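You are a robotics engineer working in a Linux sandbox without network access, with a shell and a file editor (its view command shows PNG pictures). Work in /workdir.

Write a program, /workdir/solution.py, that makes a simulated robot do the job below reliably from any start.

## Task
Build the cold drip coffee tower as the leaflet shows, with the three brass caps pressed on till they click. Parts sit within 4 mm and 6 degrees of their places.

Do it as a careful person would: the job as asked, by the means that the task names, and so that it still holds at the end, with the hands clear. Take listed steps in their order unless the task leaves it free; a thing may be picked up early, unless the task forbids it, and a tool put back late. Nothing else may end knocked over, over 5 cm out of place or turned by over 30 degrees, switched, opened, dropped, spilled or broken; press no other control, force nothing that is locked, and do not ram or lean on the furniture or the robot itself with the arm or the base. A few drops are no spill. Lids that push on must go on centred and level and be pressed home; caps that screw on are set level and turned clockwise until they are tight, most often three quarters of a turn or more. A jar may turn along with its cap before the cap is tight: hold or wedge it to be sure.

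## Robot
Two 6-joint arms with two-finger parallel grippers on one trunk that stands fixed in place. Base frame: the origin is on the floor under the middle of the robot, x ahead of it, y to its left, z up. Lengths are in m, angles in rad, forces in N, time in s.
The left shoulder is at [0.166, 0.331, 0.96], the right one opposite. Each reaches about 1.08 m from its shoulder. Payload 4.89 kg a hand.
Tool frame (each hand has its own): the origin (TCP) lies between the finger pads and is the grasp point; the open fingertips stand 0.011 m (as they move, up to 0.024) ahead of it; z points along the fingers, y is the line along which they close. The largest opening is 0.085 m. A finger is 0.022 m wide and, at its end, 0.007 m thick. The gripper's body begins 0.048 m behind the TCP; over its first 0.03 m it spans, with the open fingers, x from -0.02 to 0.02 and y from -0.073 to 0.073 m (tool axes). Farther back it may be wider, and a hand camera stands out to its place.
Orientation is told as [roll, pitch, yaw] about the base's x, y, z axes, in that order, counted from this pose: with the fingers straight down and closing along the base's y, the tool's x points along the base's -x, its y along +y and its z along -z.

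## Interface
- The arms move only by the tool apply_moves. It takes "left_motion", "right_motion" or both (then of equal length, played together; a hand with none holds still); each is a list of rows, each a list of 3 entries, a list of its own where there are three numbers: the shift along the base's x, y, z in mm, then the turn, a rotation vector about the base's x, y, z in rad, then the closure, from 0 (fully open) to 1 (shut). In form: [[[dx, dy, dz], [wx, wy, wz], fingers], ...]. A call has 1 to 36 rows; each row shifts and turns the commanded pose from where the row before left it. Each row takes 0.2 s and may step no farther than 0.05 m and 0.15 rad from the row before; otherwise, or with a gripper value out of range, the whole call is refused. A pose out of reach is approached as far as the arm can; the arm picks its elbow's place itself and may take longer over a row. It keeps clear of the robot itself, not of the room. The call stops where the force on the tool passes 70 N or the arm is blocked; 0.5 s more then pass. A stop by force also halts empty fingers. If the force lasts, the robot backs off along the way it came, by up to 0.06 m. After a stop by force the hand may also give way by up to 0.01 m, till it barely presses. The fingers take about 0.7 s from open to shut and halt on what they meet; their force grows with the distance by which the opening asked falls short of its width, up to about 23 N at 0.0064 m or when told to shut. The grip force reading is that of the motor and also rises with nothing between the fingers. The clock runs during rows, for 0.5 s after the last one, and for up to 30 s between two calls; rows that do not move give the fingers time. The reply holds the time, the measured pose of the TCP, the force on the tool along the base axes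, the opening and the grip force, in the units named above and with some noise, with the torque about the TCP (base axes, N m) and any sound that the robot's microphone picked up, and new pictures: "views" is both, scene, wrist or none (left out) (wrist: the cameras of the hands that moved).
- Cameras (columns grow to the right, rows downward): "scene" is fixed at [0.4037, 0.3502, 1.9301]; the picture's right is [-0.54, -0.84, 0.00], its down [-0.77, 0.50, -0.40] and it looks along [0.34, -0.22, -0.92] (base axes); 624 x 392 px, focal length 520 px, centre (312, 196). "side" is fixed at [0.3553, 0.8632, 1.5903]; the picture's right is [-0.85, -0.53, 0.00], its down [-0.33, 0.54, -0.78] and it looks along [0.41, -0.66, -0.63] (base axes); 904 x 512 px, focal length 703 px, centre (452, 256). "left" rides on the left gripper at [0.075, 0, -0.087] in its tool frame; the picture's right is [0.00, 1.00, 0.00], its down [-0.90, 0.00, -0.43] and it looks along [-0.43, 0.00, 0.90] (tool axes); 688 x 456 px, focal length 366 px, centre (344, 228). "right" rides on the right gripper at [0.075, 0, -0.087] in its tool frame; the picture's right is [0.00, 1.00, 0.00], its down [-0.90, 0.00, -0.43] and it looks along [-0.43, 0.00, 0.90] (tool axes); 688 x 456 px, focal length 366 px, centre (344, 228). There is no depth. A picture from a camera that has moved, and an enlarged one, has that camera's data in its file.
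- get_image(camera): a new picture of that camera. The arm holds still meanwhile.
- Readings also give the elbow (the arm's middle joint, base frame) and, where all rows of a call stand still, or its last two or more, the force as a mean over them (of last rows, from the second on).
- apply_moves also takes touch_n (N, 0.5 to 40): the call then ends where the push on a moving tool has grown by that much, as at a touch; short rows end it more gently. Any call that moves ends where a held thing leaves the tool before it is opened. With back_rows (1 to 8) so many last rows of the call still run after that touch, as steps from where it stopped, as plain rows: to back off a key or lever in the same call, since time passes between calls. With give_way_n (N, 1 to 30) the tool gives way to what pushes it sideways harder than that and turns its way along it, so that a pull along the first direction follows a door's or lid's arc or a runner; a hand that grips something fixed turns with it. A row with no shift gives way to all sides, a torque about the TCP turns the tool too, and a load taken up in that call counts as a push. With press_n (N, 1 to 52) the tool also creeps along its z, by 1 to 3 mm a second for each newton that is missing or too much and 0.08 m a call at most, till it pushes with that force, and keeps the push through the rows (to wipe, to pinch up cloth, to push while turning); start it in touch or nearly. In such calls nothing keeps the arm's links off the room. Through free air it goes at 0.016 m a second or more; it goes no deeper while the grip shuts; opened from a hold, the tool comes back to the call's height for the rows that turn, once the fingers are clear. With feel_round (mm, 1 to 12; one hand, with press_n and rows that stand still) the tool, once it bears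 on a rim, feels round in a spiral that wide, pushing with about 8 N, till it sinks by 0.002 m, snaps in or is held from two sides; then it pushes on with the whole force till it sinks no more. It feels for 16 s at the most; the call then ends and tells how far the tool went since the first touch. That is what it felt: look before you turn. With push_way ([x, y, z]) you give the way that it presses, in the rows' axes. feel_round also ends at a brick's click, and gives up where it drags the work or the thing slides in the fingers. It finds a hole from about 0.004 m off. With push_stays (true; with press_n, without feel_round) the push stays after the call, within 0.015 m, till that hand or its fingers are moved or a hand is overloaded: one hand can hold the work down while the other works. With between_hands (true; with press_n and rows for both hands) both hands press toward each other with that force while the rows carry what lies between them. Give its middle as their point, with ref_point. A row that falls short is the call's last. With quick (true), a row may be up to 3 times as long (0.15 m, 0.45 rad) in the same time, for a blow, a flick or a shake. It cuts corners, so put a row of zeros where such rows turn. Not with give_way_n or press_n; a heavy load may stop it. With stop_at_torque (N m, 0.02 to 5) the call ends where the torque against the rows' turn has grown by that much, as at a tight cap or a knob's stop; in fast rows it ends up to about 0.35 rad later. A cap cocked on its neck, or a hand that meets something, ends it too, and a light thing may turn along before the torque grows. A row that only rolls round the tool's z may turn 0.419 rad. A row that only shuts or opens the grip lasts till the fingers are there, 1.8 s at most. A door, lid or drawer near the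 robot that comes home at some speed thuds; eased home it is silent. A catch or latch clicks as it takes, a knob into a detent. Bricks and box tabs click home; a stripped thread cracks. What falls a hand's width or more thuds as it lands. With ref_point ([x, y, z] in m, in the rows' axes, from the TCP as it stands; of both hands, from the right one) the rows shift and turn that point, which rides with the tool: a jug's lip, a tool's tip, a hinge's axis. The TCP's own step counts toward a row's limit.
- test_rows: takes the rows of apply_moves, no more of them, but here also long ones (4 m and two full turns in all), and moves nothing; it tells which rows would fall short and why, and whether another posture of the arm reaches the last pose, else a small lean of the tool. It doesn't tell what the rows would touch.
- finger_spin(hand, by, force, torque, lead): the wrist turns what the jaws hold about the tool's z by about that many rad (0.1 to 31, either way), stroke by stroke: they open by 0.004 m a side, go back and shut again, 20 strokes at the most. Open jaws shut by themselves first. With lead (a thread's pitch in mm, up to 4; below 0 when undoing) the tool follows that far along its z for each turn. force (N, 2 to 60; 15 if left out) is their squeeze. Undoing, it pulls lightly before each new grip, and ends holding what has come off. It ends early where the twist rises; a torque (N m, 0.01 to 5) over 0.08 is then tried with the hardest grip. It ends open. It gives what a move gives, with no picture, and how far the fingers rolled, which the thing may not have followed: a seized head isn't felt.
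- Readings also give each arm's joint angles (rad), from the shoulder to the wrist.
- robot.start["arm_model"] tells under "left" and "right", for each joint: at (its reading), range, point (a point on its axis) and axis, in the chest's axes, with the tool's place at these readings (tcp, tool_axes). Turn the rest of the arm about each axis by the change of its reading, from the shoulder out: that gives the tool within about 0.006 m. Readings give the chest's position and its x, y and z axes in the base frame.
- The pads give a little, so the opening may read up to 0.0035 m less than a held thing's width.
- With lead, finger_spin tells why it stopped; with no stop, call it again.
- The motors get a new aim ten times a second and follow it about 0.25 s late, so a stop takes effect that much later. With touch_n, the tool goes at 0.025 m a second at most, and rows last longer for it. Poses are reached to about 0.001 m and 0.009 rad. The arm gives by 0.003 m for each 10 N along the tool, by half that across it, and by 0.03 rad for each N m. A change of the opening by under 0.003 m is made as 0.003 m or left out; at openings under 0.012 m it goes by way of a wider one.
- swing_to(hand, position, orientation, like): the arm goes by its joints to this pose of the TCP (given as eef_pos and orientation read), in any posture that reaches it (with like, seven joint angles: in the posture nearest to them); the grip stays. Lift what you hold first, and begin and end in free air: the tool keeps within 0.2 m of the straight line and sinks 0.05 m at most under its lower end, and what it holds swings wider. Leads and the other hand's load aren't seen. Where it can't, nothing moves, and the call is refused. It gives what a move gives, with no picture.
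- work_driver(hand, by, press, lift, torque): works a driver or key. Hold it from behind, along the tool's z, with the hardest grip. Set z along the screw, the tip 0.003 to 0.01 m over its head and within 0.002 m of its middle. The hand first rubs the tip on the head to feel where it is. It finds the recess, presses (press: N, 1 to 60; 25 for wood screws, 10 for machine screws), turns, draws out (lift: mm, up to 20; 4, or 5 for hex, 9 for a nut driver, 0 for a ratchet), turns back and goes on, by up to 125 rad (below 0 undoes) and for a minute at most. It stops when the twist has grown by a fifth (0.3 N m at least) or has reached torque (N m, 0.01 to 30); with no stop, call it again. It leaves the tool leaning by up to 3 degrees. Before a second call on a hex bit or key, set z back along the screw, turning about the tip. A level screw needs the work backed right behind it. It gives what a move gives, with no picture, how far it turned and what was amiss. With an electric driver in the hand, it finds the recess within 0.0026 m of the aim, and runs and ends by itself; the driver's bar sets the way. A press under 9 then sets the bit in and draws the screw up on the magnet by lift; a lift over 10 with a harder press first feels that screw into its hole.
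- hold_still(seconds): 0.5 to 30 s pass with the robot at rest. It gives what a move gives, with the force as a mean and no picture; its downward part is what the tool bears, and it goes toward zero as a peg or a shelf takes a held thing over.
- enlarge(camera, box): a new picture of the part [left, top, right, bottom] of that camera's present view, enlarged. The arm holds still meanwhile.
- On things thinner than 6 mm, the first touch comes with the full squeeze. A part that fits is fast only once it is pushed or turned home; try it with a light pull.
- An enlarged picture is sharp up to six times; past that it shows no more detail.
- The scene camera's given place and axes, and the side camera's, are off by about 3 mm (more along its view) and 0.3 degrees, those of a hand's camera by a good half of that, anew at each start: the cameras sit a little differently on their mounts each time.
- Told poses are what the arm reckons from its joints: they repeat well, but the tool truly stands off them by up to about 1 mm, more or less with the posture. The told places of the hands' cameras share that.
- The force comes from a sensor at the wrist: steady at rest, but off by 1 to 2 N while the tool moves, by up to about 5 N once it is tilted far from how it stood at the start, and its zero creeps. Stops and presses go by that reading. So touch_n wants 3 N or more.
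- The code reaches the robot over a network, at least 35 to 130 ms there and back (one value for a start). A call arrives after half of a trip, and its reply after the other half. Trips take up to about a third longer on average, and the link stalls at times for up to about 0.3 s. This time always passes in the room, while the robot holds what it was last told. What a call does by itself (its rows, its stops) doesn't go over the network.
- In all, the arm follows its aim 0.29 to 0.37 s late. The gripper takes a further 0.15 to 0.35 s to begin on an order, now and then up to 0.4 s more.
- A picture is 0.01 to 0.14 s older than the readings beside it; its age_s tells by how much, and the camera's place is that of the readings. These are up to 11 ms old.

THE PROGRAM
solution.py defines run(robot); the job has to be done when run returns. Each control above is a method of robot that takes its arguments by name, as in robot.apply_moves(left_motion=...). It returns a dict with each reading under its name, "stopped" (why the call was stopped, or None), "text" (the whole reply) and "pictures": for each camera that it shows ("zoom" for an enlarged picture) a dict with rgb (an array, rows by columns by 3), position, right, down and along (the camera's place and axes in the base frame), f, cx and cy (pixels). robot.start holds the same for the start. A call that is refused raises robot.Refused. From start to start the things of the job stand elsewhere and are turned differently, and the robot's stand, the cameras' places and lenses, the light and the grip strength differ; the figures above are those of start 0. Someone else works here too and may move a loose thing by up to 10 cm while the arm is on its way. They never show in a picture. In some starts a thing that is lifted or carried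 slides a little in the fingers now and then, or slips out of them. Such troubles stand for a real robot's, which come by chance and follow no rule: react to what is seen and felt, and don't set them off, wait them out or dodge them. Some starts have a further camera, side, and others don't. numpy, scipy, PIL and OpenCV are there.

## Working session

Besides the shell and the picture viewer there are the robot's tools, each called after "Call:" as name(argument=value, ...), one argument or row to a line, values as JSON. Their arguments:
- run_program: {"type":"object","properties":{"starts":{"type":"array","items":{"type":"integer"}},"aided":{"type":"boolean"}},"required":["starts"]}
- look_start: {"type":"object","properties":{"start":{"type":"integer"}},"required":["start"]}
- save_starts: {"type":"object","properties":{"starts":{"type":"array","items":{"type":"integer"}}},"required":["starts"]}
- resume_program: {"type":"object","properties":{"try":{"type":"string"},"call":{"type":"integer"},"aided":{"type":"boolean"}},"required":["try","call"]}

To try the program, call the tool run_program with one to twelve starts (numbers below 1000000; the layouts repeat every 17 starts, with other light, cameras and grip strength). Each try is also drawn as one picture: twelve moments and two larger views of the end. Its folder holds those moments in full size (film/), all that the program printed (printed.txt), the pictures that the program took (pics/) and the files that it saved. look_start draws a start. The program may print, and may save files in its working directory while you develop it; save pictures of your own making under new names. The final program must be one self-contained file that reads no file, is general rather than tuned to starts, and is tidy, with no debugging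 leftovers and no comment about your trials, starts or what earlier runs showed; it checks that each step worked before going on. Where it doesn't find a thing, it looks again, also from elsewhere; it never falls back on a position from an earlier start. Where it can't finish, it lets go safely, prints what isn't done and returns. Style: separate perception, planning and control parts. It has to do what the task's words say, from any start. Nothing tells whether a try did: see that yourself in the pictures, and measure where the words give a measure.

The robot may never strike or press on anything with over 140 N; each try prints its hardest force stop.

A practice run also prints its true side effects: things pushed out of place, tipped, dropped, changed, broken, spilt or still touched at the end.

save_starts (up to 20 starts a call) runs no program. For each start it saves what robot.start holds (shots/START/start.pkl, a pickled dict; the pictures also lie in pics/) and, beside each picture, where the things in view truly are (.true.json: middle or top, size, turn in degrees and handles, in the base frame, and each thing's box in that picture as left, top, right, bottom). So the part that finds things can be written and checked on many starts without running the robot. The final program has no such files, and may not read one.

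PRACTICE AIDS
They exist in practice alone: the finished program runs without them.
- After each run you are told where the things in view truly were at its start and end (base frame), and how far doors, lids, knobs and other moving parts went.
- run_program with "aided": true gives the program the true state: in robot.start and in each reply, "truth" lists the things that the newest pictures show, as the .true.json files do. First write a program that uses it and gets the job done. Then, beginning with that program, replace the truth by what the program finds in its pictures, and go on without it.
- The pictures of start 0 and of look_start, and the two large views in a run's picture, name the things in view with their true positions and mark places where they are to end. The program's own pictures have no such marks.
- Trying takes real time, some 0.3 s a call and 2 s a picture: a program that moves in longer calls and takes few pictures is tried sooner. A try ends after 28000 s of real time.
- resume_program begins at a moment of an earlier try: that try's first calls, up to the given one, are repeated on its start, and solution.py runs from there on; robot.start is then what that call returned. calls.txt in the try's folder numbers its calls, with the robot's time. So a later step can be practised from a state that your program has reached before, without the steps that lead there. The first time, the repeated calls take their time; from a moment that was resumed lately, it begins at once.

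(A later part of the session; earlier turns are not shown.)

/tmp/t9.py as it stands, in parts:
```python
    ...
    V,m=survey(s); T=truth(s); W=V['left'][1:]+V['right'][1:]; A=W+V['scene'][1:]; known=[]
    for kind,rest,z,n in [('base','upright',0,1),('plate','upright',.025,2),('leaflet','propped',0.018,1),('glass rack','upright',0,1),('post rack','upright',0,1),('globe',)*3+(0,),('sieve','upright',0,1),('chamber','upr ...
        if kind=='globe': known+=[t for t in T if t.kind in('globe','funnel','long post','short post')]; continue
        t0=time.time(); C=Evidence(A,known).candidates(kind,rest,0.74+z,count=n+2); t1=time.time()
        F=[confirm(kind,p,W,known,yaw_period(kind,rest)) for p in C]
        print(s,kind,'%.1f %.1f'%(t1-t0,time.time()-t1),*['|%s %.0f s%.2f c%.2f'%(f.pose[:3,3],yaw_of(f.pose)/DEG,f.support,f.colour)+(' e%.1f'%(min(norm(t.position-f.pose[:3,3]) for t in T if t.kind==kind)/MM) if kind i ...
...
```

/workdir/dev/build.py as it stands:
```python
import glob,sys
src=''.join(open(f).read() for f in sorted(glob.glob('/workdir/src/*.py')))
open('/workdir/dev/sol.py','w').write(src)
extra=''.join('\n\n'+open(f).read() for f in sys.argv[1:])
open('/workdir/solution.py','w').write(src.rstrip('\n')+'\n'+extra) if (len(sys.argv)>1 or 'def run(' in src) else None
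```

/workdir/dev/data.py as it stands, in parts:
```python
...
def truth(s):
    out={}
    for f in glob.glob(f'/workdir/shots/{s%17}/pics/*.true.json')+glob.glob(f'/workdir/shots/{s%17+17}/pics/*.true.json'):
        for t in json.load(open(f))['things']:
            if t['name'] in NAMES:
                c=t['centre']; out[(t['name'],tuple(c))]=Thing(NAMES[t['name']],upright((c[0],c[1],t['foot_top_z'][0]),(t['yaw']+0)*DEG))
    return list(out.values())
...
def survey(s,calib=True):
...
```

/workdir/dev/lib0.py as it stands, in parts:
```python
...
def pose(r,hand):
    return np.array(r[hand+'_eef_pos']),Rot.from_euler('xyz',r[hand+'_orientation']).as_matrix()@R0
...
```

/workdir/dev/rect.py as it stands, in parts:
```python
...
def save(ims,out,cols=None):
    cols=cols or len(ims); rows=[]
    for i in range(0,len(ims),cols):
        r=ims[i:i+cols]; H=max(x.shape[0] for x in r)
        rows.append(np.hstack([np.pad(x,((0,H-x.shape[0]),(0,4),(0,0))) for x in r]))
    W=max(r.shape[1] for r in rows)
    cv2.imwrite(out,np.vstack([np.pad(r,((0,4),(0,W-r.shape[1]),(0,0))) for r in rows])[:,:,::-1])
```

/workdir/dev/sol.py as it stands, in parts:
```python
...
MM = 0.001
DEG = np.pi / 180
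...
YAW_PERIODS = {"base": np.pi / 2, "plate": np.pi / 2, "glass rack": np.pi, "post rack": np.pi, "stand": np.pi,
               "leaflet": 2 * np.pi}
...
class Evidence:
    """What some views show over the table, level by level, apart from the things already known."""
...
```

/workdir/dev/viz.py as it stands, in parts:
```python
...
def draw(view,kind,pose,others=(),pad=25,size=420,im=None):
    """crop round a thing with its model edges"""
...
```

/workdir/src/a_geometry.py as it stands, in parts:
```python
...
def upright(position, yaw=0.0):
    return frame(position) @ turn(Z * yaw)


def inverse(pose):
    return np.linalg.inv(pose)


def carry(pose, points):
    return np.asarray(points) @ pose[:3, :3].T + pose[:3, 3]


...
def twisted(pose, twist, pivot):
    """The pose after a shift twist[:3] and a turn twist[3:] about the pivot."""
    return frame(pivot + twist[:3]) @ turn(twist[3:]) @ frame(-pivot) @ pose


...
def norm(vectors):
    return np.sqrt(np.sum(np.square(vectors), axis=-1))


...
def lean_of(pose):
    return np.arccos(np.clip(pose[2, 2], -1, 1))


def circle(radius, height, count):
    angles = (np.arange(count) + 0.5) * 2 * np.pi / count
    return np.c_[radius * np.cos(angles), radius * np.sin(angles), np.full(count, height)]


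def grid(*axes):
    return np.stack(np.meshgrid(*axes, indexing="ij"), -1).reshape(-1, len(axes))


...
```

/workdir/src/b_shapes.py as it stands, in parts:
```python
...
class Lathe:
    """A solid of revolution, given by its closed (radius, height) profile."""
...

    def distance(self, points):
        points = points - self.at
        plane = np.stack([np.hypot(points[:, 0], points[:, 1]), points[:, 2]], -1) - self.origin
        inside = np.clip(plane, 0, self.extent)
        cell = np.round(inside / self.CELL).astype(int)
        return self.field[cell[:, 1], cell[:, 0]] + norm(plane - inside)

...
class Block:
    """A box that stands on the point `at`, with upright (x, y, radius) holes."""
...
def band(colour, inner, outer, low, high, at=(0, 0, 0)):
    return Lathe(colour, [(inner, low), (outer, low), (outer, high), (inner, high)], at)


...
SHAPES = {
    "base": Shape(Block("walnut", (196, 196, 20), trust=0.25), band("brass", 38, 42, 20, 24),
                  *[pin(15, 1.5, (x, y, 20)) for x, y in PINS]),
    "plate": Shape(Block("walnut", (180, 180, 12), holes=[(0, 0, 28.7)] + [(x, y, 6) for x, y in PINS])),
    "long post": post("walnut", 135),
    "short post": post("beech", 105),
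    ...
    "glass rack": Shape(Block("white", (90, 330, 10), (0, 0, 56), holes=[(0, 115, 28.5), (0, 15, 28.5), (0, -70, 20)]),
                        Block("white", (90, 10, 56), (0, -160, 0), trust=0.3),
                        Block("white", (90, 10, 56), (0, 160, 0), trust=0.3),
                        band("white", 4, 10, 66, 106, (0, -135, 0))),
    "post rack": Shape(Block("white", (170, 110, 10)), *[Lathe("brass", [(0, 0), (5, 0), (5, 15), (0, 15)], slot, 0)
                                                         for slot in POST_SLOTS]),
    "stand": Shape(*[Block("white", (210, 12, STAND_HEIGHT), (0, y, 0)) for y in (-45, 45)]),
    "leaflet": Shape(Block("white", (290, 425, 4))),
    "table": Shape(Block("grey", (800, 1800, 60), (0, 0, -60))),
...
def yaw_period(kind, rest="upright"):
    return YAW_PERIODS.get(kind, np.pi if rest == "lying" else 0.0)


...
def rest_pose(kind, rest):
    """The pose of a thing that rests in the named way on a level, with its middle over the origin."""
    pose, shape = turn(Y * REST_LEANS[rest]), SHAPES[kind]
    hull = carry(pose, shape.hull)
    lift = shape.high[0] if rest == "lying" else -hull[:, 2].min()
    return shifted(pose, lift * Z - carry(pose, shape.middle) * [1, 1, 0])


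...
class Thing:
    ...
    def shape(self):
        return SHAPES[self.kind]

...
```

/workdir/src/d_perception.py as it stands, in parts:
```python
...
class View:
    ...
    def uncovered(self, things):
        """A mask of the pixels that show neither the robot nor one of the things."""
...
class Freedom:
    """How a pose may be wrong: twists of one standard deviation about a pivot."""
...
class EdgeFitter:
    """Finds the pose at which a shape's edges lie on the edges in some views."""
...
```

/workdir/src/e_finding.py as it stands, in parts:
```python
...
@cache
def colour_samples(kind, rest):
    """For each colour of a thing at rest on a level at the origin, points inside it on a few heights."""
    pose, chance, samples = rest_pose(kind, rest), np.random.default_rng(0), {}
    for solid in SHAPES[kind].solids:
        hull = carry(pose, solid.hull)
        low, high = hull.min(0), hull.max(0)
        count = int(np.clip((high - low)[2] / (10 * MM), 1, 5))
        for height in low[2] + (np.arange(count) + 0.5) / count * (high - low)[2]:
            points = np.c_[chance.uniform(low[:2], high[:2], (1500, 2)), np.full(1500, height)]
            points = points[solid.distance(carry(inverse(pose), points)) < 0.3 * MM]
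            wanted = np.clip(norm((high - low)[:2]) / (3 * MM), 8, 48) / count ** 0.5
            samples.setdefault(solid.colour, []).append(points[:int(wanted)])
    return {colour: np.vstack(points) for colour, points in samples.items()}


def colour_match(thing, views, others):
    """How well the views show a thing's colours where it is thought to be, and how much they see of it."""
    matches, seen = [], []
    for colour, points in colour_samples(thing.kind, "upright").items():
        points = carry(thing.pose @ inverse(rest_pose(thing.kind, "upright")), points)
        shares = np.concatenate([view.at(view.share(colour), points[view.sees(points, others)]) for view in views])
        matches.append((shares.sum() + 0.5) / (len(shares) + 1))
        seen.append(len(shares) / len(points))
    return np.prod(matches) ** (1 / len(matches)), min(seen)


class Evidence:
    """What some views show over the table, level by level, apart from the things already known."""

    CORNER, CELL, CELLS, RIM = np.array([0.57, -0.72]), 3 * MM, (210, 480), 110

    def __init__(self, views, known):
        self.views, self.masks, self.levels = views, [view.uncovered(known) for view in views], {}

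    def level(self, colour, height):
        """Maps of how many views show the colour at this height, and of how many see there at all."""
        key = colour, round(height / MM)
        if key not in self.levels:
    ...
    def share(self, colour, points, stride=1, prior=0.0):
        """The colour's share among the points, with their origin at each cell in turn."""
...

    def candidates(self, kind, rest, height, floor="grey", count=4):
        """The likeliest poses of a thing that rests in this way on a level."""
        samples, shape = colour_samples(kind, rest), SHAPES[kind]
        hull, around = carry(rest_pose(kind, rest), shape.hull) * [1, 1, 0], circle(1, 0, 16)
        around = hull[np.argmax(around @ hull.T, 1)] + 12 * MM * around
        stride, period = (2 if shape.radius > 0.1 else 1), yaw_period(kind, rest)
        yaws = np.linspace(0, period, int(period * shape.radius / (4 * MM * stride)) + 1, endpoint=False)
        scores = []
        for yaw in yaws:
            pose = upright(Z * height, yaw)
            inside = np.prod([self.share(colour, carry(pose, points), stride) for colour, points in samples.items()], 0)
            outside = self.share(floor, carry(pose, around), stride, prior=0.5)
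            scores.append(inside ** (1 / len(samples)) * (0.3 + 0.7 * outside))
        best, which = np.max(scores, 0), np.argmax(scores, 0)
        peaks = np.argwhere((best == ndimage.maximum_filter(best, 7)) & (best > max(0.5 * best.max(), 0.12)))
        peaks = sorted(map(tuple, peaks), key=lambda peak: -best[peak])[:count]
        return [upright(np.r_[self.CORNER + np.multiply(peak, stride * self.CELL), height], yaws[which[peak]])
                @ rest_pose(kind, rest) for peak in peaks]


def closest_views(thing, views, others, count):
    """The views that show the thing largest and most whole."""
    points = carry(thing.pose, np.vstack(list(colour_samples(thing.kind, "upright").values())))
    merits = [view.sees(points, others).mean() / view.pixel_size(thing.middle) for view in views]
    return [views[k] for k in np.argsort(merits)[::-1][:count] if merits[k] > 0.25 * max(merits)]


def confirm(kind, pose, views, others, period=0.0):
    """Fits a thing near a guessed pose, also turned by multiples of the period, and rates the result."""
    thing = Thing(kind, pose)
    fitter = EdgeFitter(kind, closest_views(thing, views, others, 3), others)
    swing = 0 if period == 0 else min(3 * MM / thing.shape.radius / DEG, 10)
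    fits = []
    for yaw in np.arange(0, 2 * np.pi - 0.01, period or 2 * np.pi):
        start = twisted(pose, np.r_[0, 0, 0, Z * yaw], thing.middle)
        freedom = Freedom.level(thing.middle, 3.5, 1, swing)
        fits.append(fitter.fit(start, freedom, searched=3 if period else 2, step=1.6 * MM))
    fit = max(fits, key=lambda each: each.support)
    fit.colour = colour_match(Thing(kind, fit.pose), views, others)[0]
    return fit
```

```bash
cd /workdir && python - <<'EOF'
s=open('src/e_finding.py').read()
s=s.replace('CORNER, CELL, CELLS, RIM = np.array([0.57, -0.72]), 3 * MM, (210, 480), 110','CORNER, CELL, CELLS, RIM = np.array([0.59, -0.69]), 3 * MM, (190, 460), 100')
s=s.replace('def candidates(self, kind, rest, height, floor="grey", count=4):','def candidates(self, kind, rest, height, floor="grey", count=4, square=False):')
s=s.replace("        scores = []\n        for yaw in yaws:","        yaws, scores = ([0.0] if square else yaws), []\n        for yaw in yaws:")
s=s.replace("(0.3 + 0.7 * outside)","(0.15 + 0.85 * outside)")
a=s.index("def confirm(")
s=s[:a]+'''def confirm(kind, pose, views, others):
    """Fits a thing near a guessed pose, also in the other turns that look much alike, and rates the result."""
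    thing = Thing(kind, pose)
    fitter = EdgeFitter(kind, closest_views(thing, views, others, 3), others)
    period = YAW_PERIODS.get(kind, np.pi / 4 if abs(pose[2, 2]) < 0.9 else 0.0)
    swing = min(3 * MM / thing.shape.radius / DEG, 10) if period else 0
    slack = 2.5 if kind == "leaflet" else 1
    freedom = Freedom.level(thing.middle, 3.5 * slack, slack, swing)
    fits = [fitter.fit(twisted(pose, np.r_[0, 0, 0, Z * yaw], thing.middle), freedom, 3 if period else 2, 1.5 * slack * MM)
            for yaw in np.arange(0, 2 * np.pi - 0.01, period or 2 * np.pi)]
    fit = max(fits, key=lambda each: each.support)
    fit.colour = colour_match(Thing(kind, fit.pose), views, others)[0]
    return fit
'''
open('src/e_finding.py','w').write(s)
EOF
python dev/build.py; sed -i "s/count=n+2)/count=n+2,square=kind in('leaflet','glass rack','post rack'))/; s/,known,yaw_period(kind,rest))/,known)/" /tmp/t9.py; python /tmp/t9.py 0 11 5 | grep -v -e base -e plate -e stopper -e carafe
```

```text
0 leaflet 0.7 0.2 |[ 1.117 -0.07   0.879] 2 s0.49 c0.48 |[ 1.069 -0.133  0.878] -1 s0.25 c0.45 |[ 1.125 -0.14   0.88 ] -0 s0.26 c0.46
0 glass rack 0.8 1.3 |[0.774 0.248 0.74 ] -178 s0.16 c0.26 |[ 1.071 -0.114  0.74 ] -180 s0.19 c0.51 |[ 0.951 -0.281  0.74 ] 0 s0.74 c0.31
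0 post rack 0.2 0.2 |[ 0.781 -0.454  0.74 ] 180 s0.12 c0.01
0 sieve 0.6 0.6 |[ 0.869 -0.29   0.74 ] 0 s0.93 c0.89 e0.5 |[ 0.927 -0.424  0.742] 0 s0.30 c0.55 e146.3 |[ 0.907 -0.311  0.74 ] 0 s0.13 c0.83 e43.5
0 chamber 0.7 0.3 |[ 0.783 -0.164  0.74 ] 0 s0.73 c0.57 e0.3
0 spreader 0.2 0.5 |[0.769 0.423 0.739] 0 s0.25 c0.53 e835.5 |[ 0.801 -0.412  0.74 ] 0 s0.82 c0.76 e0.7 |[0.778 0.425 0.74 ] 0 s0.36 c0.65 e837.7
0 cap 0.3 1.4 |[ 0.657 -0.216  0.751] -51 s0.61 c0.93 |[ 0.928 -0.077  0.751] -153 s0.68 c0.72
11 leaflet 0.7 0.2 |[ 1.103 -0.077  0.878] -1 s0.54 c0.53 |[ 1.085 -0.074  0.881] -1 s0.63 c0.64 |[ 1.088 -0.074  0.88 ] -1 s0.66 c0.64
11 glass rack 0.8 1.5 |[0.77  0.247 0.741] 180 s0.18 c0.20 |[ 0.957 -0.281  0.739] -0 s0.42 c0.31 |[ 0.953 -0.151  0.739] 179 s0.37 c0.34
11 post rack 0.2 0.2 |[0.734 0.037 0.74 ] 1 s0.08 c0.04
11 sieve 0.6 0.6 |[ 0.797 -0.321  0.739] 0 s0.74 c0.69 e1.1 |[ 0.933 -0.419  0.743] 0 s0.32 c0.43 e168.2 |[0.889 0.28  0.741] 0 s0.15 c0.24 e606.4
11 chamber 0.7 0.2 |[ 0.681 -0.297  0.74 ] 0 s0.65 c0.55 e1.1
11 spreader 0.2 0.5 |[ 0.848 -0.438  0.74 ] 0 s0.74 c0.78 e0.7 |[0.775 0.426 0.74 ] 0 s0.31 c0.66 e865.8 |[0.9   0.431 0.74 ] 0 s0.28 c0.40 e870.0
11 cap 0.3 0.6 |[ 0.642 -0.056  0.75 ] -54 s0.57 c0.96
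5 leaflet 0.7 0.2 |[ 1.109 -0.065  0.891] 0 s0.44 c0.56 |[ 1.108 -0.065  0.891] 1 s0.45 c0.55 |[ 1.138 -0.131  0.882] 1 s0.30 c0.45
5 glass rack 0.8 1.4 |[0.807 0.25  0.739] 180 s0.15 c0.23 |[ 0.965 -0.162  0.74 ] -180 s0.21 c0.38 |[0.775 0.252 0.74 ] -179 s0.15 c0.28
5 post rack 0.2 0.5 |[ 0.99  -0.449  0.74 ] -0 s0.23 c0.11 |[0.718 0.108 0.74 ] 180 s0.15 c0.14 |[ 0.99  -0.379  0.74 ] 0 s0.32 c0.14
5 sieve 0.6 0.5 |[ 0.828 -0.257  0.739] 0 s0.89 c0.82 e1.6 |[ 0.926 -0.34   0.741] 0 s0.24 c0.39 e128.2 |[ 1.038 -0.54   0.739] 0 s0.15 c0.59 e352.0
5 chamber 0.7 0.0
5 spreader 0.2 0.5 |[0.863 0.431 0.74 ] 0 s0.25 c0.60 e843.3 |[0.774 0.431 0.739] 0 s0.31 c0.49 e865.4 |[0.862 0.462 0.74 ] 0 s0.14 c0.80 e874.5
5 cap 0.3 1.9 |[0.645 0.134 0.751] 55 s0.57 c0.86 |[ 0.818 -0.409  0.75 ] -173 s0.59 c0.92 |[ 0.77  -0.353  0.75 ] -84 s0.59 c0.90
```

```bash
cd /workdir && cat > /tmp/t10.py <<'EOF'
import sys,time; sys.path.insert(0,'/workdir/dev')
from data import *; from viz import *
ims=[]
for s in (5,11):
    V,m=survey(s); T=truth(s); W=V['left'][1:]+V['right'][1:]; A=W+V['scene'][1:]
    E=Evidence(A,[t for t in T if t.kind in('base','plate')])
    for c,z in(('white',0.806),('white',0.75),('brass',0.751),('grey',0.74)):
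        L=E.level(c,z)[60:-60,100:-100]; ims.append(np.dstack([(255*L[...,0]/(L[...,1]+0.3)).astype(np.uint8)]*3)[::-1,::-1])
    ims[-4:]=ims[-4:]
for v in V['right'][1:]: ims.append(cv2.resize(v.rgb*(0.4+0.6*v.uncovered([t for t in T if t.kind in('base','plate')])[...,None]),(460,305)).astype(np.uint8))
save(ims,'/tmp/m.png',4)
EOF
python /tmp/t10.py
```

```text
(no output)
```

View /tmp/m.png

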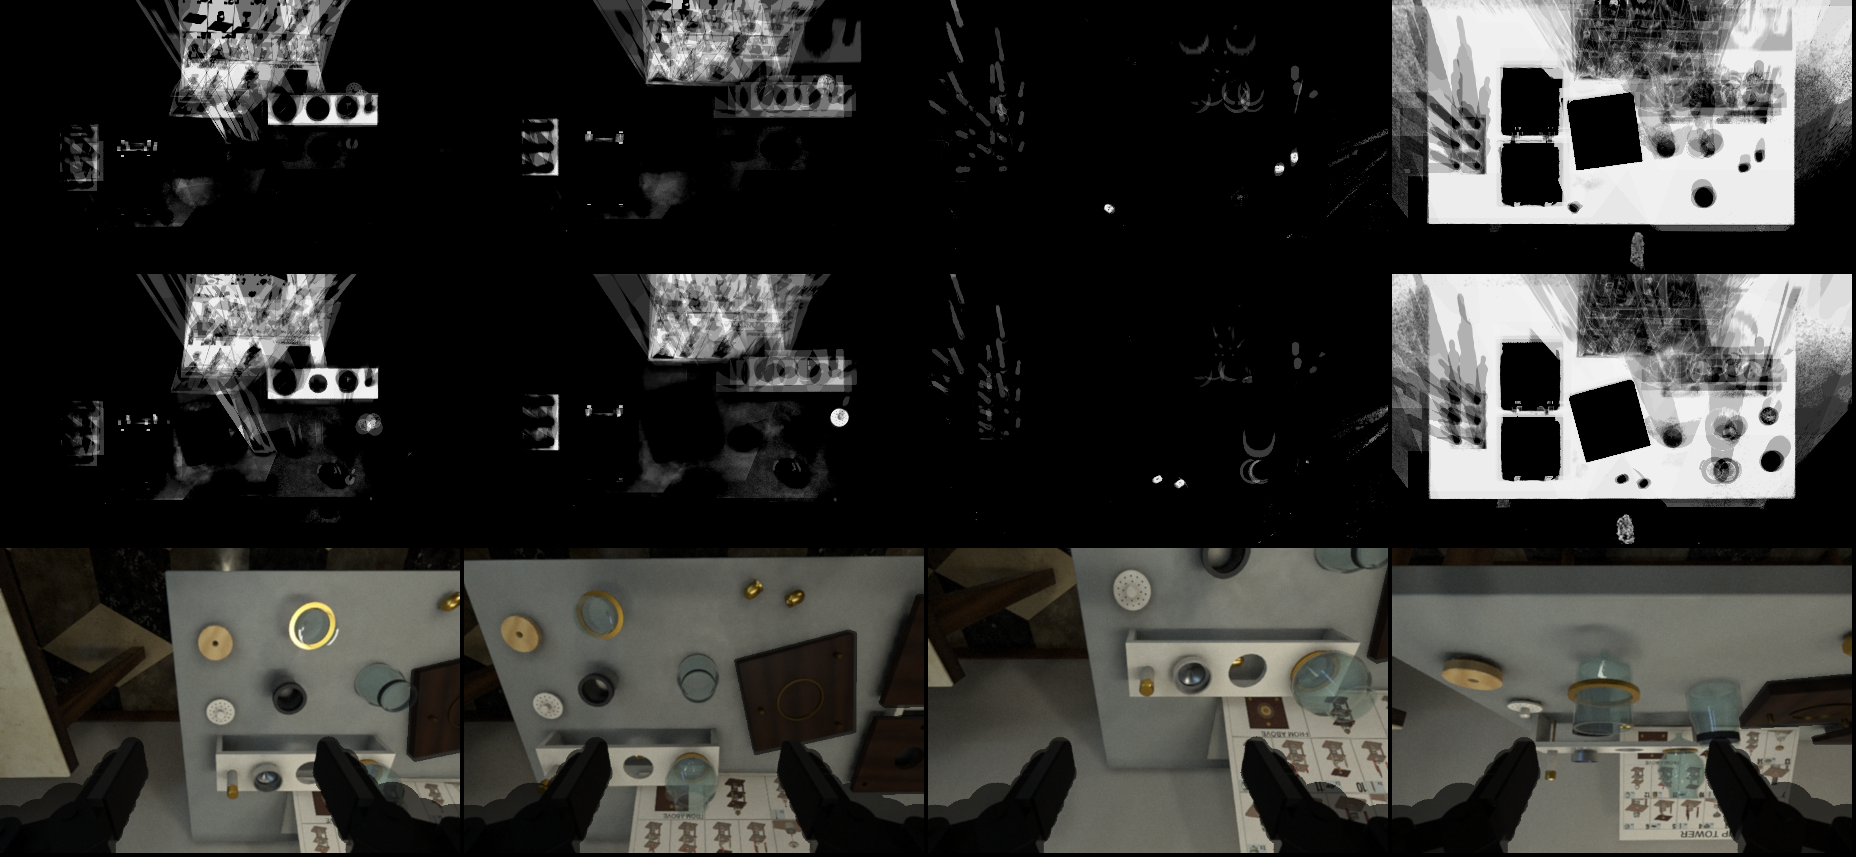

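```bash
cd /workdir && python - <<'EOF'
s=open('src/b_shapes.py').read()
s=s.replace('Block("white", (90, 10, 56)','Block(None, (90, 10, 56)').replace('band("white", 4, 10, 66, 106','band(None, 4, 10, 66, 106')
s=s.replace('Lathe("brass", [(0, 0), (5, 0), (5, 15), (0, 15)], slot, 0)','Lathe(None, [(0, 0), (5, 0), (5, 15), (0, 15)], slot, 0)')
s=s.replace('(290, 425, 4)','(305, 425, 4)')
s=s.replace('''    def distance(self, points):
        points = points - self.at
        plane =''','''    def samples(self, pose):
        """Points inside the posed solid, on a few heights."""
        hull, chance, samples = carry(pose, self.hull), np.random.default_rng(0), []
        low, high = hull.min(0), hull.max(0)
        count = int(np.clip((high - low)[2] / (10 * MM), 1, 5))
        wanted = int(np.clip(norm((high - low)[:2]) / (3 * MM), 8, 32) / count ** 0.5)
        for height in low[2] + (np.arange(count) + 0.5) / count * (high - low)[2]:
            points = np.c_[chance.uniform(low[:2], high[:2], (1500, 2)), np.full(1500, height)]
            samples.append(points[self.distance(carry(inverse(pose), points)) < 0.3 * MM][:wanted])
        return np.vstack(samples)

    def distance(self, points):
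        points = points - self.at
        plane =''')
s=s.replace('''    def distance(self, points):
        points = points - self.at
        over =''','''    def border(self, outward):
        """Points in the top face's plane, so far outside its edge."""
        shares = grid(np.linspace(-1, 1, 7), np.linspace(-1, 1, 7), [1])
        return self.at + shares[np.abs(shares[:, :2]).max(1) == 1] * (self.half + [outward, outward, 0])

    def samples(self, pose):
        """Points on the posed top face."""
        points = np.vstack([self.border(-6 * MM), self.border(-20 * MM)])
        return carry(pose, points[self.distance(points) < 0.3 * MM])

    def distance(self, points):
        points = points - self.at
        over =''')
open('src/b_shapes.py','w').write(s)
s=open('src/e_finding.py').read()
a=s.index("@cache\ndef colour_samples"); b=s.index("def colour_match")
s=s[:a]+'''@cache
def colour_samples(kind, rest="upright"):
    """For each colour of a thing at rest on a level at the origin, points that have this colour."""
    samples = {}
    for solid in SHAPES[kind].solids:
        if solid.colour:
            samples.setdefault(solid.colour, []).append(solid.samples(rest_pose(kind, rest)))
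    return {colour: np.vstack(points) for colour, points in samples.items()}


def body_points(thing):
    """For each colour of a thing, points in the room that have this colour."""
    pose = thing.pose @ inverse(rest_pose(thing.kind, "upright"))
    return {colour: carry(pose, points) for colour, points in colour_samples(thing.kind).items()}


'''+s[b:]
s=s.replace('''    for colour, points in colour_samples(thing.kind, "upright").items():
        points = carry(thing.pose @ inverse(rest_pose(thing.kind, "upright")), points)
''','''    for colour, points in body_points(thing).items():
''')
s=s.replace('''    points = carry(thing.pose, np.vstack(list(colour_samples(thing.kind, "upright").values())))
''','''    points = np.vstack(list(body_points(thing).values()))
''')
a=s.index("    def candidates"); b=s.index("        best, which")
s=s[:a]+'''    def apart(self, kind, pose, floor, stride):
        """How clearly a thing so posed would stand out: a board from its plane, others from the floor."""
        solid = SHAPES[kind].solids[0]
        if isinstance(solid, Block):
            return 1 - self.share(solid.colour, carry(pose, solid.border(9 * MM)), stride, prior=0.5)
        hull, ways = carry(pose, SHAPES[kind].hull), circle(1, 0, 16)
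        around = hull[np.argmax(ways @ hull.T, 1)] + 12 * MM * ways
        around[:, 2] = hull[:, 2].min()
        return self.share(floor, around, stride, prior=0.5)

    def candidates(self, kind, rest, height, floor="grey", count=4, square=False):
        """The likeliest poses of a thing that rests in this way on a level."""
        samples, radius = colour_samples(kind, rest), SHAPES[kind].radius
        stride, period = (2 if radius > 0.1 else 1), (0.0 if square else yaw_period(kind, rest))
        yaws = np.linspace(0, period, int(period * radius / (4 * MM * stride)) + 1, endpoint=False)
        scores = []
        for yaw in yaws:
            pose = upright(Z * height, yaw)
            inside = np.prod([self.share(colour, carry(pose, points), stride) for colour, points in samples.items()], 0)
            apart = self.apart(kind, pose @ rest_pose(kind, rest), floor, stride)
            scores.append(inside ** (1 / len(samples)) * (0.15 + 0.85 * apart))
'''+s[b:]
open('src/e_finding.py','w').write(s)
EOF
python dev/build.py; sed -i "s/'propped',0.018/'propped',0.0/; s/('globe',)\*3+(0,)/('short post','upright',.01,3),('long post','upright',.01,3),('globe',)*3+(0,)/; s/in('globe','funnel','long post','short post')/in('globe','funnel')/" /tmp/t9.py; python /tmp/t9.py 0 11 5 | grep -v -e stopper -e carafe
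```

```text
0 base 1.0 0.7 |[0.842 0.058 0.74 ] -89 s0.83 c0.85 e0.6
0 plate 0.3 1.4 |[0.961 0.269 0.765] 90 s0.98 c0.94 e0.8 |[0.751 0.27  0.765] -90 s0.96 c0.88 e0.9 |[0.843 0.269 0.765] 90 s0.41 c0.83 e93.0 |[0.896 0.269 0.765] 90 s0.50 c0.85 e64.0
0 leaflet 1.7 0.2 |[ 1.104 -0.069  0.875] -1 s0.63 c0.53 |[ 1.107 -0.008  0.873] -1 s0.40 c0.37 |[1.114 0.065 0.872] -1 s0.42 c0.33
0 glass rack 0.1 1.2 |[ 0.95  -0.281  0.74 ] 0 s0.74 c0.59 |[ 0.951 -0.151  0.739] -180 s0.52 c0.64 |[ 0.95 -0.25  0.74] 180 s0.43 c0.48
0 post rack 0.1 0.4 |[0.835 0.378 0.74 ] -1 s0.27 c0.23 |[0.799 0.378 0.741] -0 s0.13 c0.18 |[0.836 0.46  0.739] -0 s0.72 c0.23
0 short post 0.9 0.4 |[0.895 0.429 0.75 ] 0 s0.77 c0.81 e0.8 |[0.836 0.429 0.75 ] 0 s0.81 c0.84 e0.9 |[0.822 0.416 0.75 ] 0 s0.24 c0.21 e19.2 |[0.861 0.423 0.75 ] 0 s0.29 c0.21 e27.0
0 long post 0.5 0.5 |[0.776 0.489 0.75 ] 0 s0.86 c0.79 e1.1 |[0.836 0.49  0.75 ] 0 s0.79 c0.75 e0.8 |[0.776 0.489 0.75 ] 0 s0.85 c0.79 e0.9 |[0.896 0.49  0.75 ] 0 s0.76 c0.73 e0.9
0 sieve 0.6 0.5 |[ 0.869 -0.29   0.74 ] 0 s0.93 c0.89 e0.5 |[ 0.928 -0.424  0.742] 0 s0.29 c0.55 e146.3 |[ 0.906 -0.309  0.741] 0 s0.20 c0.82 e41.6
0 chamber 0.6 0.2 |[ 0.783 -0.164  0.74 ] 0 s0.73 c0.55 e0.3
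0 spreader 0.2 0.1 |[ 0.801 -0.412  0.74 ] 0 s0.82 c0.78 e0.7
0 cap 0.2 1.9 |[ 0.657 -0.216  0.751] -51 s0.61 c0.93 |[ 0.718 -0.418  0.751] 61 s0.60 c0.92 |[ 0.929 -0.077  0.751] -156 s0.67 c0.72
11 base 0.9 1.1 |[0.834 0.034 0.739] -165 s0.85 c0.87 e1.5 |[0.769 0.01  0.739] 15 s0.27 c0.43 e71.0
11 plate 0.2 1.1 |[0.96  0.27  0.763] 90 s0.94 c0.91 e2.1 |[0.75  0.27  0.764] -90 s0.93 c0.87 e1.4 |[0.855 0.27  0.763] 90 s0.35 c0.82 e104.7 |[0.895 0.27  0.763] 90 s0.47 c0.83 e64.9
11 leaflet 1.4 0.2 |[ 1.096 -0.076  0.876] -1 s0.42 c0.59 |[1.102 0.14  0.875] -1 s0.41 c0.27 |[ 1.099 -0.127  0.873] -1 s0.31 c0.40
11 glass rack 0.1 1.2 |[ 0.95  -0.281  0.74 ] 0 s0.67 c0.59 |[ 0.949 -0.25   0.74 ] -180 s0.37 c0.43 |[ 0.949 -0.164  0.74 ] -180 s0.30 c0.50
11 post rack 0.1 0.5 |[0.834 0.381 0.739] -0 s0.28 c0.24 |[ 0.906 -0.409  0.74 ] 1 s0.22 c0.21 |[0.834 0.46  0.738] -0 s0.69 c0.20
11 short post 0.9 0.2 |[0.894 0.429 0.75 ] 0 s0.77 c0.79 e0.8 |[0.835 0.43  0.75 ] 0 s0.80 c0.84 e0.5
11 long post 0.6 0.5 |[0.775 0.49  0.75 ] 0 s0.77 c0.83 e0.6 |[0.895 0.49  0.749] 0 s0.68 c0.70 e0.8 |[0.835 0.489 0.75 ] 0 s0.67 c0.77 e0.7 |[0.747 0.48  0.75 ] 0 s0.26 c0.18 e29.7
11 sieve 0.7 0.5 |[ 0.797 -0.321  0.739] 0 s0.74 c0.69 e1.1 |[ 0.938 -0.425  0.737] 0 s0.38 c0.58 e176.3 |[0.889 0.28  0.741] 0 s0.15 c0.24 e606.4
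11 chamber 0.7 0.2 |[ 0.681 -0.297  0.74 ] 0 s0.65 c0.57 e1.1
11 spreader 0.2 0.2 |[ 0.848 -0.438  0.74 ] 0 s0.74 c0.78 e0.7
11 cap 0.3 1.8 |[ 0.667 -0.011  0.75 ] 118 s0.50 c0.84 |[ 0.642 -0.056  0.75 ] -54 s0.57 c0.96 |[0.853 0.507 0.751] 177 s0.62 c0.10
5 base 0.9 0.7 |[0.879 0.051 0.739] -82 s0.67 c0.84 e1.7
5 plate 0.3 1.2 |[0.961 0.27  0.766] 90 s0.93 c0.95 e1.1 |[0.751 0.27  0.765] -90 s0.92 c0.87 e1.2 |[0.846 0.27  0.765] 90 s0.38 c0.83 e96.1 |[0.897 0.27  0.765] 90 s0.48 c0.83 e63.3
5 leaflet 1.4 0.2 |[ 1.104 -0.064  0.872] -2 s0.66 c0.53 |[ 1.138 -0.024  0.873] 0 s0.31 c0.42 |[ 1.114 -0.007  0.871] -2 s0.41 c0.36
5 glass rack 0.1 1.1 |[ 0.95  -0.28   0.739] 0 s0.62 c0.53 |[ 0.949 -0.155  0.739] -180 s0.42 c0.53 |[ 0.949 -0.24   0.739] -180 s0.42 c0.39
5 post rack 0.1 0.4 |[0.833 0.377 0.741] -3 s0.25 c0.25 |[0.836 0.46  0.74 ] 0 s0.71 c0.24 |[0.801 0.46  0.74 ] -0 s0.30 c0.24
5 short post 0.9 0.3 |[0.896 0.43  0.751] 0 s0.72 c0.76 e1.3 |[0.836 0.43  0.751] 0 s0.78 c0.82 e1.3 |[0.812 0.434 0.75 ] 0 s0.20 c0.17 e23.7
5 long post 0.6 0.4 |[0.836 0.49  0.75 ] 0 s0.71 c0.75 e1.0 |[0.776 0.489 0.751] 0 s0.81 c0.79 e1.5 |[0.896 0.49  0.751] 0 s0.73 c0.75 e1.2
5 sieve 0.6 0.5 |[ 0.828 -0.257  0.739] 0 s0.89 c0.82 e1.6 |[ 0.926 -0.423  0.742] 0 s0.32 c0.61 e192.1 |[ 0.926 -0.339  0.741] 0 s0.29 c0.57 e127.6
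5 chamber 0.7 0.0
5 spreader 0.3 0.5 |[ 1.025 -0.397  0.739] 0 s0.47 c0.51 e1.5 |[0.866 0.225 0.741] 0 s0.23 c0.53 e641.4 |[0.881 0.313 0.741] 0 s0.23 c0.32 e724.3
5 cap 0.3 2.1 |[0.645 0.134 0.751] 55 s0.57 c0.86 |[ 0.818 -0.409  0.75 ] -173 s0.59 c0.92 |[ 0.77  -0.353  0.75 ] -84 s0.59 c0.90
```

```bash
cd /workdir && cat > /tmp/t11.py <<'EOF'
import sys,time; sys.path.insert(0,'/workdir/dev')
from data import *; from viz import *
np.set_printoptions(precision=3,suppress=True,linewidth=170)
ims=[]
for s in (0,11,5):
    V,m=survey(s); T=truth(s); W=V['left'][1:]+V['right'][1:]
    p=upright((1.09,-0.07,0.74))@rest_pose('leaflet','propped')
    vs=W+V['side']+V['scene'][1:]
    f=EdgeFitter('leaflet',vs,T).fit(p,Freedom.level(p[:3,3],8,5,0.5,2),2,3*MM)
    print(f.pose[:3,3],lean_of(f.pose)/DEG,f.support)
    for v in (V['left'][2],V['right'][-1],V['side'][0]): ims.append(draw(v,'leaflet',f.pose,T,size=450))
save(ims,'/tmp/m.png',3)
EOF
python /tmp/t11.py
```

```text
[ 1.094 -0.069  0.878] 61.74228830883578 0.6506379793028185
[ 1.099 -0.074  0.874] 59.93949289869318 0.4381664688184501
[ 1.096 -0.065  0.876] 60.056379339807116 0.5493574210745258
```

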